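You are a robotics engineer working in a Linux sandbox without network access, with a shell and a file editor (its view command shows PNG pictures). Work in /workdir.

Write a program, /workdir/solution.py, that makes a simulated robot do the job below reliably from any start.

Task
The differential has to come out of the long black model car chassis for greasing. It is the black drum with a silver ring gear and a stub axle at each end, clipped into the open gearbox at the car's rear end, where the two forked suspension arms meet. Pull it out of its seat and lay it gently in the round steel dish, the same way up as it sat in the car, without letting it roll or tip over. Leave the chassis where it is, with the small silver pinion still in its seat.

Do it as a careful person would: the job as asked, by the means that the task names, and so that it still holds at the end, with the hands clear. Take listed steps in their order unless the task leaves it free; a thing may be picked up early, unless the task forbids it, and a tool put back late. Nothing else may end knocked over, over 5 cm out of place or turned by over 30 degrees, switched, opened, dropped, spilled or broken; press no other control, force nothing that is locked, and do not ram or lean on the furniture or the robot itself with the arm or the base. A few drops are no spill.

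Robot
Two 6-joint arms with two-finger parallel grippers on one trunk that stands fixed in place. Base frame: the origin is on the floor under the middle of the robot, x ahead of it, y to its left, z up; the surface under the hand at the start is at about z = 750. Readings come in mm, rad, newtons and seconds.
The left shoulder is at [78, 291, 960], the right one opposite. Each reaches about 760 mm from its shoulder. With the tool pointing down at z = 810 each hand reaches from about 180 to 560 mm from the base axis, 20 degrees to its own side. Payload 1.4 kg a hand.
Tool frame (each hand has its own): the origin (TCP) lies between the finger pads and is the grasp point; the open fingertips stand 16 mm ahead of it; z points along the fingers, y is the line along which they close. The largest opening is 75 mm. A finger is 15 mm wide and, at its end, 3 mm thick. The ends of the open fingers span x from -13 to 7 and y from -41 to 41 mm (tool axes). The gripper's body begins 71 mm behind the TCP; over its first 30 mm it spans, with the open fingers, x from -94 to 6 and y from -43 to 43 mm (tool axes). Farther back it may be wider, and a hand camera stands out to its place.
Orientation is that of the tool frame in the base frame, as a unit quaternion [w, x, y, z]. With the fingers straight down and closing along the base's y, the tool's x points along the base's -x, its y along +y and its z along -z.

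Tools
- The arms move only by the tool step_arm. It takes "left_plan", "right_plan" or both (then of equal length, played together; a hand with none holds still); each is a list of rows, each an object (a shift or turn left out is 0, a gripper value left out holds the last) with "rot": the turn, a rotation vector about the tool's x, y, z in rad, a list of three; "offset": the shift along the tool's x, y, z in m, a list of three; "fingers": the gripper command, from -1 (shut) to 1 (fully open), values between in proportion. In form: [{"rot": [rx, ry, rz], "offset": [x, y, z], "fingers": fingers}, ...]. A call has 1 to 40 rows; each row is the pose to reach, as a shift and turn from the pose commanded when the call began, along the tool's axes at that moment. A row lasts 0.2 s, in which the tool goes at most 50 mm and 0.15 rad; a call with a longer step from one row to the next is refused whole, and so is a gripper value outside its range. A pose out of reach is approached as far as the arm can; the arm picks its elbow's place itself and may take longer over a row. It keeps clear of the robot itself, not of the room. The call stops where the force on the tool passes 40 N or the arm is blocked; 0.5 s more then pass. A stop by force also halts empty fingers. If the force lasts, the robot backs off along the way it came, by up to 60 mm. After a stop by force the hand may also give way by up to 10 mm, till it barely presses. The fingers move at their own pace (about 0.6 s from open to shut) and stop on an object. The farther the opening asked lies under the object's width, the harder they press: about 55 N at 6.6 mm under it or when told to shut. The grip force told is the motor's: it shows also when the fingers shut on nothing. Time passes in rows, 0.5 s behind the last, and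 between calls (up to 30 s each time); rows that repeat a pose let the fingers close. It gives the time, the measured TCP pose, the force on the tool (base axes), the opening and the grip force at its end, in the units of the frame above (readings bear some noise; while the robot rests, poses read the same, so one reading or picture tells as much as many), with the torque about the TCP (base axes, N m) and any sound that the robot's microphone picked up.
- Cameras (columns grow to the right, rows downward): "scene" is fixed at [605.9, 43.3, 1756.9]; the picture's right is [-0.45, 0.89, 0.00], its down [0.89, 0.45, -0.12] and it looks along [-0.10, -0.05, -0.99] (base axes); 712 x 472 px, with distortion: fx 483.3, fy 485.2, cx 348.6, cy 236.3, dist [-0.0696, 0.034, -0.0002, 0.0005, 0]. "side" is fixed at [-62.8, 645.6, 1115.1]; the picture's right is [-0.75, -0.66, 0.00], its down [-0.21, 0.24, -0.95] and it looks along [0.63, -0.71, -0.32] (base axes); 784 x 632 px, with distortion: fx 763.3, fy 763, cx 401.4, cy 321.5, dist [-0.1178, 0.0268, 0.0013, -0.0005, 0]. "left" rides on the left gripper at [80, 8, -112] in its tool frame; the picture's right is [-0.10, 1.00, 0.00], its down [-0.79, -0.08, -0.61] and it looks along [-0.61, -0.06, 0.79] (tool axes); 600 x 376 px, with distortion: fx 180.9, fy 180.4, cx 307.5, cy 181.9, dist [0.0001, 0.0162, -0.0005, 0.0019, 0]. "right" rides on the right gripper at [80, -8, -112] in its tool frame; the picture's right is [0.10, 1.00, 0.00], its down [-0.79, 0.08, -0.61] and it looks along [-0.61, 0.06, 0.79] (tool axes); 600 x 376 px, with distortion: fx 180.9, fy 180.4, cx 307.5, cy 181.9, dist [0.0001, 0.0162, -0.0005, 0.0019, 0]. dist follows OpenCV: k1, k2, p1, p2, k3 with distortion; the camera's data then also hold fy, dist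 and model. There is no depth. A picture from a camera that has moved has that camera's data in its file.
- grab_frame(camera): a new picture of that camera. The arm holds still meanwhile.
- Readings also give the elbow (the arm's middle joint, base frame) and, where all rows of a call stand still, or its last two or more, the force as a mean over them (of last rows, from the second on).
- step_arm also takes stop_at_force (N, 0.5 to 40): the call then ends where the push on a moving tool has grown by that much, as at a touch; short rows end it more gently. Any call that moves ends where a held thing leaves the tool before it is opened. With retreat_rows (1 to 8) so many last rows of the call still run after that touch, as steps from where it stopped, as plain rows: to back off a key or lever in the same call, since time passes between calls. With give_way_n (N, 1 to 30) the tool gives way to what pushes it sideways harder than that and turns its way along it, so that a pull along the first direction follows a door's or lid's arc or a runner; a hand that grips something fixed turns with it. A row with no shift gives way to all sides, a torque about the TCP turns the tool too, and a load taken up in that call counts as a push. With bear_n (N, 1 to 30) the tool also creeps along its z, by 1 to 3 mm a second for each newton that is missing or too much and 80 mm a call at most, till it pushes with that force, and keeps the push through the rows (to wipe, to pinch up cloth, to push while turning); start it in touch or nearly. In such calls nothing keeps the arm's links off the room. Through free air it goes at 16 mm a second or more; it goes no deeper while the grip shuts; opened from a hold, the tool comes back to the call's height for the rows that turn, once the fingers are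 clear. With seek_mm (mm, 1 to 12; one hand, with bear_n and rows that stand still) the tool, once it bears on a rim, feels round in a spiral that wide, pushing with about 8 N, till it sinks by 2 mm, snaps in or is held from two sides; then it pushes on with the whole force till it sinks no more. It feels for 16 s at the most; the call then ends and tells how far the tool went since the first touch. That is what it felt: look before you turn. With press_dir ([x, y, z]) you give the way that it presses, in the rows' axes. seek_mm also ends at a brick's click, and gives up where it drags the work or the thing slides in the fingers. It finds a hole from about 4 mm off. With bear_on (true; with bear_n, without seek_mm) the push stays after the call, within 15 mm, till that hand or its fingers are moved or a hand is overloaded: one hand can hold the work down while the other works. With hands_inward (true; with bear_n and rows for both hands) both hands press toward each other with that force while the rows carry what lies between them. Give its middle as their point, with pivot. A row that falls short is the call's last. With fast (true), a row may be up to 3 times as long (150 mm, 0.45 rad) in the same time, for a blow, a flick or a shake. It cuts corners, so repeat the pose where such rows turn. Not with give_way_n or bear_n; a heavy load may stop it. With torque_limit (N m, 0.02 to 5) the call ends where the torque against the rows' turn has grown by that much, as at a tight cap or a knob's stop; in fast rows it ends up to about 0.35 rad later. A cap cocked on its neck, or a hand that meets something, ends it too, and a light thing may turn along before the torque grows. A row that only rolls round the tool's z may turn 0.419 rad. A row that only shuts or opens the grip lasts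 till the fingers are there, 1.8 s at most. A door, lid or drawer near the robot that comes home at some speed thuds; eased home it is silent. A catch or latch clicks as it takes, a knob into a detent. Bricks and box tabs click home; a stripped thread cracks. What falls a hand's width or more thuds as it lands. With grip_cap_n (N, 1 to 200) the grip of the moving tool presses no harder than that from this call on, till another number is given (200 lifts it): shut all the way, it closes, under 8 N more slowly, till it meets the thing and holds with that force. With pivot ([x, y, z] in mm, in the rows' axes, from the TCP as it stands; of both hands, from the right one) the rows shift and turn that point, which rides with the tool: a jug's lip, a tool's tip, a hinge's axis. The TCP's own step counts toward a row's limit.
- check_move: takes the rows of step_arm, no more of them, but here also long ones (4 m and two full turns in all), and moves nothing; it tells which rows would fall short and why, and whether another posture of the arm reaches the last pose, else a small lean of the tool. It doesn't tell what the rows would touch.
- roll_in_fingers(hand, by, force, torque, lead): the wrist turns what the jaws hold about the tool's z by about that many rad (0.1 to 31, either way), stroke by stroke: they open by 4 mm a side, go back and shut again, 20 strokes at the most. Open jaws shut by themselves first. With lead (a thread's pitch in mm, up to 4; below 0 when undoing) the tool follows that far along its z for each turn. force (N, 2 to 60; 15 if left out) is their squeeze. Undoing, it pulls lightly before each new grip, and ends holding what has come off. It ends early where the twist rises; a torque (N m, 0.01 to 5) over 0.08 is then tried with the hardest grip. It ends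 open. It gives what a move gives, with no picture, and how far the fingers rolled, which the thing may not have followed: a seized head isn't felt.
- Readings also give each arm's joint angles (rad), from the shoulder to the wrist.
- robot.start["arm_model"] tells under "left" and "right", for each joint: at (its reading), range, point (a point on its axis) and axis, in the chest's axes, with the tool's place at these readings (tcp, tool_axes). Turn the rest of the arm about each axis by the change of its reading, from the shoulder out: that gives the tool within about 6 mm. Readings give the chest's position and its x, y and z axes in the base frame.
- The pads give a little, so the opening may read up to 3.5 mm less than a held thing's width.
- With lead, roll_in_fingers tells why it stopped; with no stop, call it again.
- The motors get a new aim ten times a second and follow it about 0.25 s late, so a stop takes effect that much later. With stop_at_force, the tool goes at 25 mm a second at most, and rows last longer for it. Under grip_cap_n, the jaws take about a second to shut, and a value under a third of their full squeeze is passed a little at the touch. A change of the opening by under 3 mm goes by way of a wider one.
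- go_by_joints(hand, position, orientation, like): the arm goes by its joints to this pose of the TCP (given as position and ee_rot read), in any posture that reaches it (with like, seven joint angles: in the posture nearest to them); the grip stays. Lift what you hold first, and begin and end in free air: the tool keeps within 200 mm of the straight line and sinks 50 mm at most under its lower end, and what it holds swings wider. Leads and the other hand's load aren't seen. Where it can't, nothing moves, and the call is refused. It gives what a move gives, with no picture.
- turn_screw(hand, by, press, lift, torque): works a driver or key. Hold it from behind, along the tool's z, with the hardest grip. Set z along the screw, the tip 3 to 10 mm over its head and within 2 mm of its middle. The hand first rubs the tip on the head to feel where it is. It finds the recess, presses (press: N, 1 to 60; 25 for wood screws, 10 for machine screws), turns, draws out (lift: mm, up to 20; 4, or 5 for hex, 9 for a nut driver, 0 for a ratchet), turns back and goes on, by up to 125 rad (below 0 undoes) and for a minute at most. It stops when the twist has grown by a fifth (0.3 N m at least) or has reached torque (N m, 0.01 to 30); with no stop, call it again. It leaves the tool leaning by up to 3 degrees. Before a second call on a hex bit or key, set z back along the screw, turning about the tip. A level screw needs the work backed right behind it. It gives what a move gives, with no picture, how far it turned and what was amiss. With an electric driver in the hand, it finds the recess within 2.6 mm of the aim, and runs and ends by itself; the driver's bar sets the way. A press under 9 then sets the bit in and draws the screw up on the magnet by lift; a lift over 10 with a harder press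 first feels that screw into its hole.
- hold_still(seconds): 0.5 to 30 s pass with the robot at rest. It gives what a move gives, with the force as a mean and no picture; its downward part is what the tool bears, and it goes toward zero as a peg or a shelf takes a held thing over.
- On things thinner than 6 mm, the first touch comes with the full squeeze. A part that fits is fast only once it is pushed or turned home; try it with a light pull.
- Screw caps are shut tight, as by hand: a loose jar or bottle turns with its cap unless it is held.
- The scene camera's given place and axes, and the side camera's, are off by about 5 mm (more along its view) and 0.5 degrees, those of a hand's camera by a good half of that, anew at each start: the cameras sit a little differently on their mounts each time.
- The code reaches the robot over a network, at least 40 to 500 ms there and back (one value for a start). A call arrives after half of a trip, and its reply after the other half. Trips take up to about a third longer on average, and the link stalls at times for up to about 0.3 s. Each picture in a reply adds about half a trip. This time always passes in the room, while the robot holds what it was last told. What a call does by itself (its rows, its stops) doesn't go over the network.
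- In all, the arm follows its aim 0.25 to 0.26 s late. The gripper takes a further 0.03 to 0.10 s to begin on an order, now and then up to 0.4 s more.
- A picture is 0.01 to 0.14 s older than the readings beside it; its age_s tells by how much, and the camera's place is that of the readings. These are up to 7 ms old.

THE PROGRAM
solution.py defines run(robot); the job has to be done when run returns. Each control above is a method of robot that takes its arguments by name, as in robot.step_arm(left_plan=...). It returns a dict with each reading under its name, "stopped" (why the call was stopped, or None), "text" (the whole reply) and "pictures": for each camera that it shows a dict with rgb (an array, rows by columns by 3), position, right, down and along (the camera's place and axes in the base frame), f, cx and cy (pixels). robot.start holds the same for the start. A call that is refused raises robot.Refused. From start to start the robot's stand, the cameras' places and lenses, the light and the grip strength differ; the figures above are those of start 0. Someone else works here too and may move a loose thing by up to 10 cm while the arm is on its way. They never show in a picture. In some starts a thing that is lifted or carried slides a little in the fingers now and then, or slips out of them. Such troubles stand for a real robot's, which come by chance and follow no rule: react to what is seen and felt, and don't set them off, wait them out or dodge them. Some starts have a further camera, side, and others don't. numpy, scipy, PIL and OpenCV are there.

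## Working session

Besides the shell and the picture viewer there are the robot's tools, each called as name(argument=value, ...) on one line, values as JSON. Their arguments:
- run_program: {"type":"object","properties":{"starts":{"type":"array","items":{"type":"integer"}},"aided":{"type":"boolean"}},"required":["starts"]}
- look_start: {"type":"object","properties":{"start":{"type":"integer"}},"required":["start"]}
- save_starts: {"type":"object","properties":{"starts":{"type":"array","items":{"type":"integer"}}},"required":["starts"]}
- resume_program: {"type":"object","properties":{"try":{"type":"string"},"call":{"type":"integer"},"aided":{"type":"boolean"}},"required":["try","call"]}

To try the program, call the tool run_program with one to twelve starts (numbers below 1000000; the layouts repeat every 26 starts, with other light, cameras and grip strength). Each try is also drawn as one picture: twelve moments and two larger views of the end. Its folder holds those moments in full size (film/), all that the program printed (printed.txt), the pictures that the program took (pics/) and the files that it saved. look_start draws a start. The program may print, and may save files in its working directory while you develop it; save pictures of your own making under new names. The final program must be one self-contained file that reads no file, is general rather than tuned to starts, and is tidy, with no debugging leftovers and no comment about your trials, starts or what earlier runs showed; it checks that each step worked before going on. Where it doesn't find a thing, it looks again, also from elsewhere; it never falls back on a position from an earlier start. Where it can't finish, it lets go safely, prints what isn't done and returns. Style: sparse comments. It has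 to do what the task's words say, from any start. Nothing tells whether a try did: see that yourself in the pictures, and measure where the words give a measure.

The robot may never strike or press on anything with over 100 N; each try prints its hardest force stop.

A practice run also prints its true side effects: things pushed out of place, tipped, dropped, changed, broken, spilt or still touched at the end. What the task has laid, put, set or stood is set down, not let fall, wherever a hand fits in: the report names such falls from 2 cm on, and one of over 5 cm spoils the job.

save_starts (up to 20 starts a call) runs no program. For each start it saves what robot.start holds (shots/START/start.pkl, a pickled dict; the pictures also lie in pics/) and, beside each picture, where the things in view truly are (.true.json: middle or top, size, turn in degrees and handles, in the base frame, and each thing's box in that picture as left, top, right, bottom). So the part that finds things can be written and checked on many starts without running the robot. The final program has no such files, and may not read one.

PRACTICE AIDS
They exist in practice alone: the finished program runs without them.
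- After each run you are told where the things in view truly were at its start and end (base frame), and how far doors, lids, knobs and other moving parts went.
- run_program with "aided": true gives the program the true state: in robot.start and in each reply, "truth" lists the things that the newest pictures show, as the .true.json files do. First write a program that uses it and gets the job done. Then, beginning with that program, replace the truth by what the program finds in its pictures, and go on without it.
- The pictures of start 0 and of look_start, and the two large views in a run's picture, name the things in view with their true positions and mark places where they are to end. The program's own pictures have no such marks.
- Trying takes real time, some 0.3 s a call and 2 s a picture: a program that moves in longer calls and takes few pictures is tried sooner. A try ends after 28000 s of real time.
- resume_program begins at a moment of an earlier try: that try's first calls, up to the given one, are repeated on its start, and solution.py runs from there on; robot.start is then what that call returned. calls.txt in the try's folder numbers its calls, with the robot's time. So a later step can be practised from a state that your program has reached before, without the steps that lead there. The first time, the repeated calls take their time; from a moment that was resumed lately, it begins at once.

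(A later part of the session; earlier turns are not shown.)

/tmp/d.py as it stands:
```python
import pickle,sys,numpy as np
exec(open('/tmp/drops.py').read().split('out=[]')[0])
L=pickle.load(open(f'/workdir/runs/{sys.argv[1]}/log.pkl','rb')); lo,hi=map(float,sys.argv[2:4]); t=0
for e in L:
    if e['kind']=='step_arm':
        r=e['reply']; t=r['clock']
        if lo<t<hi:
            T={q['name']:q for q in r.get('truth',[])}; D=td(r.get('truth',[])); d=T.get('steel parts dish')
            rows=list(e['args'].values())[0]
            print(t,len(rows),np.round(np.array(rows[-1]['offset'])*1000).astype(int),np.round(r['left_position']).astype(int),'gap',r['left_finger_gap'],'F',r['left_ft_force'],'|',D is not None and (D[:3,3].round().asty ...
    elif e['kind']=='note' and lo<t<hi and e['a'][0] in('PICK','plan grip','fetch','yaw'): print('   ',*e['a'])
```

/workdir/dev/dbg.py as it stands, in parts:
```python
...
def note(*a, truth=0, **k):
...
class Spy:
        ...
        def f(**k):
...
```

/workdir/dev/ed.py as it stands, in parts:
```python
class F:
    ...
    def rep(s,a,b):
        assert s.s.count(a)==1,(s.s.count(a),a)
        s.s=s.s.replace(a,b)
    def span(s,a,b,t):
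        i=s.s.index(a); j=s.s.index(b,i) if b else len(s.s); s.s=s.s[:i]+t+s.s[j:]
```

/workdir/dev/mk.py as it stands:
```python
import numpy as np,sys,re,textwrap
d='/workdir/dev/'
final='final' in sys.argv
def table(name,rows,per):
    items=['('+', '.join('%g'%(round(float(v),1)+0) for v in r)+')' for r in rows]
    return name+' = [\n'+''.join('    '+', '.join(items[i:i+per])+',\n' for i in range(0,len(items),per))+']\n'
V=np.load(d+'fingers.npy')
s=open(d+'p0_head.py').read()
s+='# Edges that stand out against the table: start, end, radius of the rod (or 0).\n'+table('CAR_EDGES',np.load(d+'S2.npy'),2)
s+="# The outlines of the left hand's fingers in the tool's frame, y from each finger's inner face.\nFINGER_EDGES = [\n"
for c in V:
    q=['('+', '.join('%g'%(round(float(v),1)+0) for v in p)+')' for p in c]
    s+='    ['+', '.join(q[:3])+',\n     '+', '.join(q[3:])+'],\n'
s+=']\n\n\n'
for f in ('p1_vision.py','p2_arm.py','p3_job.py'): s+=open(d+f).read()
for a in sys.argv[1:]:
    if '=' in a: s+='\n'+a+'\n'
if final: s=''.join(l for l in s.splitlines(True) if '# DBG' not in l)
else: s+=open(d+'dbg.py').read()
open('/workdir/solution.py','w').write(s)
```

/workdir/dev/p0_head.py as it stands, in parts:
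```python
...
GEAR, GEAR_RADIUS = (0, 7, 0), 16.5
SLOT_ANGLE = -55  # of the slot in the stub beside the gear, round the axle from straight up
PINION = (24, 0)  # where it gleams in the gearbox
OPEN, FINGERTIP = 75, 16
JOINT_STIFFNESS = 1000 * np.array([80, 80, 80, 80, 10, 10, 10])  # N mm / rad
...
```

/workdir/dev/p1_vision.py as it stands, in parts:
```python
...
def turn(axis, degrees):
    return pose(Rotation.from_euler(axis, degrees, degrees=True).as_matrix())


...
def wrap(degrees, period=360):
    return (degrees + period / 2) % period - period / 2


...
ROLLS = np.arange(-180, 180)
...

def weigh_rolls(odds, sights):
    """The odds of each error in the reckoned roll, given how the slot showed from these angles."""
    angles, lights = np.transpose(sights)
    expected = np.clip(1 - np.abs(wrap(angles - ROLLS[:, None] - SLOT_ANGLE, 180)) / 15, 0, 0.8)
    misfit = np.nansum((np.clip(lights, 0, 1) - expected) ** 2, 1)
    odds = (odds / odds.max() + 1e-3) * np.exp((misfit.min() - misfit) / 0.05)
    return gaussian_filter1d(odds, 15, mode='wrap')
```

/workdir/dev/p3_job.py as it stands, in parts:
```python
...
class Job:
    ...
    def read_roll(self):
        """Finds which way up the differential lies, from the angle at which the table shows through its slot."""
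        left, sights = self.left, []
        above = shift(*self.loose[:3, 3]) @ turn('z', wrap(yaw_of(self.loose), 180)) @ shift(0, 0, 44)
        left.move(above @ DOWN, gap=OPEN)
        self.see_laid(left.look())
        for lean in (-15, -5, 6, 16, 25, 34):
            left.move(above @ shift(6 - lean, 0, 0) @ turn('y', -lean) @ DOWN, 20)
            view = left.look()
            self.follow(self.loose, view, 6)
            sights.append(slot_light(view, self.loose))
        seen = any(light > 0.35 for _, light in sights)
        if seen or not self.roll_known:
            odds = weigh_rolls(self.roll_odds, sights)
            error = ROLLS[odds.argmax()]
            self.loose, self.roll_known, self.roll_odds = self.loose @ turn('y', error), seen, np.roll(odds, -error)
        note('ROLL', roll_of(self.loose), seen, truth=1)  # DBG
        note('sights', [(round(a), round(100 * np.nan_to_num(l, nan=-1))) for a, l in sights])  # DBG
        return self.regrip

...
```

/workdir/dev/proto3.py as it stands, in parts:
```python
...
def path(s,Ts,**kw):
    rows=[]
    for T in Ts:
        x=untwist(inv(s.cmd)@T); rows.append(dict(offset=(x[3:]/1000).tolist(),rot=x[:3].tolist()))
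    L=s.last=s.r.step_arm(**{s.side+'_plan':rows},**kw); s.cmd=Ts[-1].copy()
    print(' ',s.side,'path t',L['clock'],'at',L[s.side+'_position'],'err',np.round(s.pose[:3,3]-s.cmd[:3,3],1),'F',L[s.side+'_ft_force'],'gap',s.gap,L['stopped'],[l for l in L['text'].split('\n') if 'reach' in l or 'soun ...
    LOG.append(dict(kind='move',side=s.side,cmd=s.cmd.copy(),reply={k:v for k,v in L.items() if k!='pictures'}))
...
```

View /tmp/sheet.png

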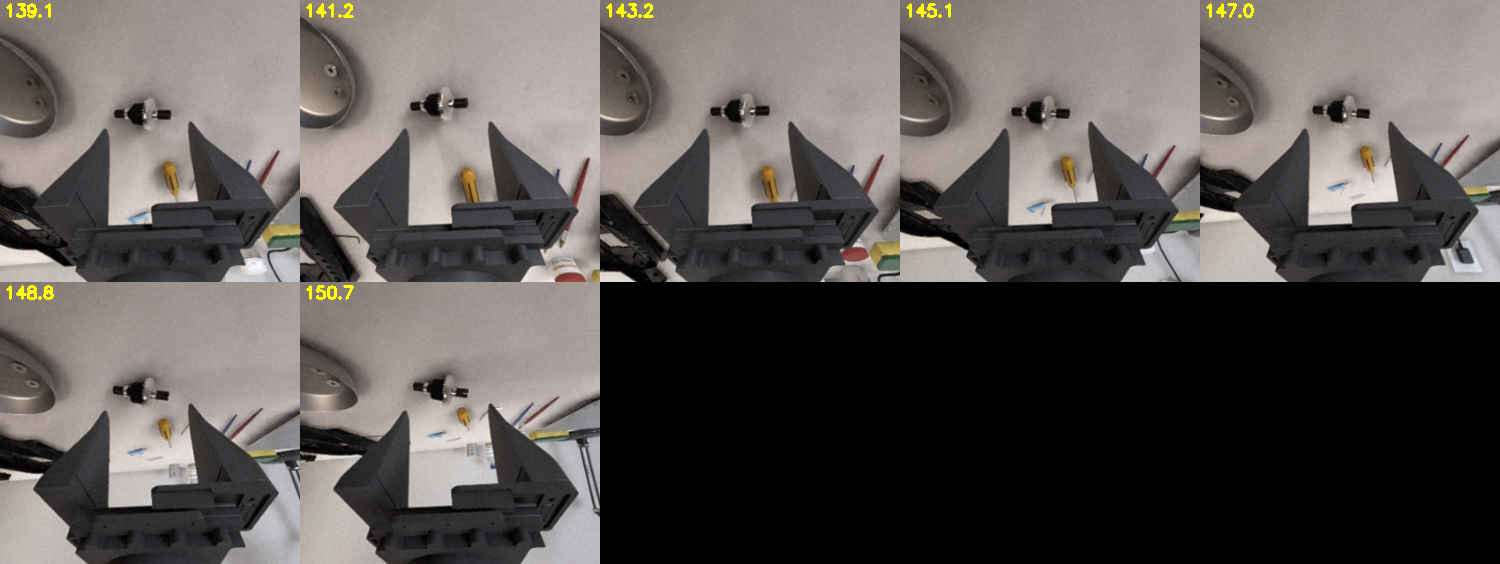

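```bash
cd /workdir/dev; cat > /tmp/e.py <<'EOF'
from ed import F
with F('p1_vision.py') as f:
    f.span('''def weigh_rolls(odds, sights):''', None, '''def weigh_rolls(odds, sights):
    """The odds of each error in the reckoned roll, given how the slot showed from these angles."""
    angles, lights = np.transpose(sights)
    expected = np.clip(1 - np.abs(wrap(angles - ROLLS[:, None] - SLOT_ANGLE, 180)) / 15, 0, 0.8)
    misfit = np.nansum((np.clip(lights, 0, 1) - expected) ** 2, 1)
    misfit += (expected[:, lights > SLOT_LIT] == 0).sum(1)
    odds = (odds / odds.max() + 1e-3) * np.exp((misfit.min() - misfit) / 0.05)
    return gaussian_filter1d(odds, 15, mode='wrap')
''')
with F('p0_head.py') as f:
    f.rep('''SLOT_ANGLE = -55  # of the slot in the stub beside the gear, round the axle from straight up
''','''SLOT_ANGLE = -55  # of the slot in the stub beside the gear, round the axle from straight up
SLOT_LIT = 0.35  # the share of the table's light from which the slot counts as seen
''')
with F('p3_job.py') as f:
    f.span('''        seen = any(light > 0.35''','''        note('ROLL',''','''        seen = any(light > SLOT_LIT for _, light in sights)
        odds = weigh_rolls(self.roll_odds, sights)
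        error = ROLLS[odds.argmax()]
        if seen or not self.roll_known or abs(error) > 12:
            self.loose, self.roll_known, self.roll_odds = self.loose @ turn('y', error), seen, np.roll(odds, -error)
''')
EOF
bash r.sh /tmp/e.py; tail -c 300 p1_vision.py | cat -A | tail -3; tail -c 200 p1_g.py | cat -A | tail -4; head -3 p2_arm.py | cat -A; python3 mk.py final; cat > /tmp/t.py <<'EOF'
import sys,re,glob; sys.path.insert(0,'/workdir')
import numpy as np, solution as S
from scipy.ndimage import gaussian_filter1d as g
o=g(1.0*(S.ROLLS==0),45,mode='wrap')
print(S.ROLLS[S.weigh_rolls(o,[(a,l/100) for a,l in [(-90, -1), (-101, 1), (-114, 0), (-123, -3), (-132, -4), (-140, 42)]]).argmax()])
k=g(1.0*(S.ROLLS==0),15,mode='wrap')
for roll in (0,10,20,30,36,40,45,50,55,60,70,90,-15,-25,-40):
    print(roll, S.ROLLS[S.weigh_rolls(k,[(a-roll,0) for a in (-11,-23,-35,-44,-53,-61)]).argmax()], end='; ')
print(S.weigh_rolls(k,[(a,np.nan) for a in (-11,-23,-35,-44,-53,-61)]).argmax())
EOF
python3 /tmp/t.py
```

```text
    misfit += (expected[:, lights > SLOT_LIT] == 0).sum(1)$
    odds = (odds / odds.max() + 1e-3) * np.exp((misfit.min() - misfit) / 0.05)$
    return gaussian_filter1d(odds, 15, mode='wrap')$
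)$
    misfit = np.nansum((np.clip(lights, 0, 1) - expected) ** 2, 1)$
    odds = (odds / odds.max() + 1e-3) * np.exp((misfit.min() - misfit) / 0.05)$
    return gaussian_filter1d(odds, 15, mode='wrap')$
$
$
DOWN = turn('y', 180)$
86
0 -25; 10 -33; 20 41; 30 32; 36 26; 40 23; 45 19; 50 15; 55 11; 60 8; 70 3; 90 0; -15 -13; -25 -6; -40 -1; 180
```

```bash
cd /workdir/dev; sed -i 's/or abs(error) > 12:/or abs(error) > 20:/' p3_job.py; awk '$1>20 && $1<52' /workdir/runs/056_start160/notes.txt | cut -c1-130; python3 /tmp/d.py 056_start160 24 51 | cut -c1-130; echo; awk '$1>40 && $1<112' /workdir/runs/056_start143/notes.txt | cut -c1-130; python3 /tmp/d.py 056_start143 40 52 | cut -c1-130
```

```text
24.9 car any wide 267 [-2.6, -2.5, -0.1, -10.6, -21.6, 8.7] 
30.9 car left near 250 [0.9, -0.0, 53.9] [-0.3, 0.1, 0.2, -2.0, -0.5, 1.4] 
32.8 car left near 230 [1.5, -1.2, 39.9] [0.0, 0.1, -0.0, -1.4, 0.4, 0.1] 
34.5 car left near 214 [-2.4, 1.6, 32.6] [0.1, 0.0, -0.0, -0.7, -0.1, 0.1] 
36.4 car left near 202 [-3.4, 1.0, 25.3] [-0.1, -0.1, -0.0, -0.1, 0.4, -0.2] 
38.5 car left near 202 [0.5, -4.2, 19.4] [-0.0, 0.1, -0.0, -0.3, 0.6, -0.2] 
40.4 car left near 198 [-0.6, -3.8, 18.3] [0.0, -0.0, 0.1, 0.1, 0.4, -0.1] 
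42.3 car left near 201 [-0.5, -3.7, 18.2] [0.0, 0.0, 0.0, -0.2, 0.4, -0.0] 
44.2 car left near 198 [-0.7, -3.8, 18.3] [0.0, 0.0, 0.1, 0.9, 0.7, 0.0] 
46.1 car left near 198 [-0.8, -3.7, 18.2] [0.0, 0.0, 0.0, 0.0, 0.3, -0.1] 
48.1 car left near 178 [-7.7, 3.6, 11.8] [0.2, -0.1, -0.1, -0.8, 2.2, 0.6] 
50.3 car left near 172 [-7.3, 3.5, 10.6] [-0.1, -0.1, -0.0, 0.7, 0.0, 0.1] 
50.3 TROUBLE the left hand does not settle on its place TRUE [406  24 782] yaw 0 rise 0 roll -9
24.9 12 [ 241 -220   12] [414  29 870] gap 69.1 F [-3.7, 4.7, 0.5] | ([406, 22, 782], 0, 0, 0) [280.0, 200.0, 760.0] 
30.9 4 [ 20 -20  17] [402   9 846] gap 69.1 F [3.1, -0.9, 0.0] | ([406, 22, 782], 0, 0, 0) [280.0, 200.0, 760.0] 
32.8 3 [ 9  0 17] [402   8 832] gap 69.1 F [1.3, -2.3, 0.9] | ([406, 22, 782], 0, 0, 0) [280.0, 200.0, 760.0] 
34.5 2 [5 1 3] [397  10 825] gap 69.1 F [-1.3, 1.3, 1.5] | ([406, 22, 782], 0, 0, 0) [280.0, 200.0, 760.0] 
36.4 3 [ 2 -2  6] [396   9 817] gap 69.1 F [-1.5, 2.0, 0.5] | ([406, 22, 782], 0, 0, 0) [280.0, 200.0, 760.0] 
38.5 4 [ 2 -1  8] [400   4 812] gap 69.1 F [-0.3, 0.4, 1.5] | ([406, 22, 782], 0, 0, 0) [280.0, 200.0, 760.0] 
40.4 3 [3 4 2] [400   5 810] gap 69.1 F [2.1, -2.7, 3.9] | ([406, 22, 782], 0, 0, -9) [280.0, 200.0, 760.0] 
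42.3 3 [2 4 1] [400   5 810] gap 68.9 F [1.2, -1.6, 3.7] | ([406, 22, 782], 0, 0, -9) [280.0, 200.0, 760.0] 
44.2 3 [2 4 1] [400   6 810] gap 68.9 F [1.5, -1.0, 3.8] | ([406, 22, 782], 0, 0, -9) [280.0, 200.0, 760.0] 
46.1 3 [2 4 1] [400   6 810] gap 68.9 F [2.2, -3.4, 4.0] | ([406, 22, 782], 0, 0, -9) [280.0, 200.0, 760.0] 
48.1 3 [2 4 1] [393  15 803] gap 69.1 F [-0.4, -0.1, 1.6] | ([406, 24, 782], -1, 0, -9) [280.0, 200.0, 760.0] 
50.3 4 [-7 -3 -3] [393  15 802] gap 69.1 F [-0.9, -0.4, 0.7] | ([406, 24, 782], -1, 0, -9) [280.0, 200.0, 760.0] 

40.9 PRESS [-0.9 -1.  -7.7] 
42.3 pull -0.3 
43.7 !! ['heard: pop'] None 
43.7 pull 2.0 
45.1 pull 5.6 
46.6 car left near 149 [-2.8, 1.0, 15.5] [0.1, -0.2, -0.0, 0.7, 0.5, 0.6] 
50.4 !! ['heard: snap'] None 
50.4 TROUBLE the differential has not come out TRUE [456  23 782] yaw 0 rise 0 roll 0
67.8 changes [[239.0, -205.0, 769.0]] [0.020999999716877937] TRUE [457  23 782] yaw 0 rise 0 roll 0
67.8 found dish {'dish': np.float32(0.7767999), 'room': np.float32(69.90698), 'car': 0.7585579752922058, 'heat': [0.02099999971687
71.7 diff 0.3 [-0.4, -0.0, -0.8, 0.2, 0.2, -7.3] rise 0 
76.1 diff 0.19 [-2.9, -0.1, 4.6, 0.1, 0.1, 4.2] rise -2 
82.1 diff 0.11 [-1.9, 0.0, -0.4, -0.8, -3.4, -12.4] rise -1 
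86.1 diff 0.13 [-0.5, -0.0, 4.4, -3.2, 2.0, -4.5] rise 0 
92.4 car any wide 296 [0.1, -0.5, -0.2, 4.4, 4.8, -0.6] 
98.7 car any wide 262 [-0.2, -0.2, -0.5, 1.3, 0.8, 0.3] 
104.4 car any wide 275 [-0.2, -0.3, -0.6, 0.1, 0.3, 0.2] 
110.3 car any wide 286 [-0.1, 0.1, -0.6, -1.4, 0.9, 0.4] 
110.3 views 
110.3 diff 0.11 [-3.5, 0.0, -0.0, -2.3, -1.6, 1.6] rise -3 
110.3 PERCH 4 0.11 [ 0.5 -0.8  1.4] -0.84 -3.83 TRUE [0 0 0] yaw 0 rise 0 roll 0
40.9 7 [ -6 -59  -4] [452  25 792] gap 61.4 F [-1.3, 0.6, 1.9] | ([456, 22, 782], 0, 0, 0) [330.0, 200.0, 760.0] 
42.3 4 [-2  0 -3] [452  25 792] gap 61.4 F [-4.1, 2.9, 0.9] | ([456, 22, 782], 0, 0, 0) [330.0, 200.0, 760.0] 
43.7 4 [-2  0 -3] [452  26 794] gap 61.4 F [-3.8, 2.6, -0.8] | ([456, 22, 784], 0, 0, 0) [330.0, 200.0, 760.0] 
45.1 4 [-2  0 -3] [453  25 798] gap 61.4 F [-4.4, 3.1, -0.5] | ([457, 22, 788], 0, 0, 0) [330.0, 200.0, 760.0] 
46.6 5 [ -3   0 -14] [452  27 800] gap 61.4 F [1.3, -0.7, -2.2] | ([456, 23, 789], 0, 1, 0) [330.0, 200.0, 760.0] 
50.4 15 [10  0 24] [451  25 792] gap 61.4 F [1.7, -0.7, 2.6] | ([456, 23, 782], 0, 0, 0) [330.0, 200.0, 760.0] 
```

```bash
cd /workdir/dev; python3 mk.py final; python3 /tmp/chk.py; for f in p0_head p1_vision p2_arm p3_job; do cp $f.py ${f}_i.py; done; cp ../solution.py final_2.py; md5sum ../solution.py; wc -l ../solution.py; grep -n "note(\|SCORE\|DBG\|open(" ../solution.py
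```

```text
once ['run']
undefined set()
1171 lines; long: []
[]
01f8b2e0f255e95f5521176b80682f1a  ../solution.py
1171 ../solution.py
```

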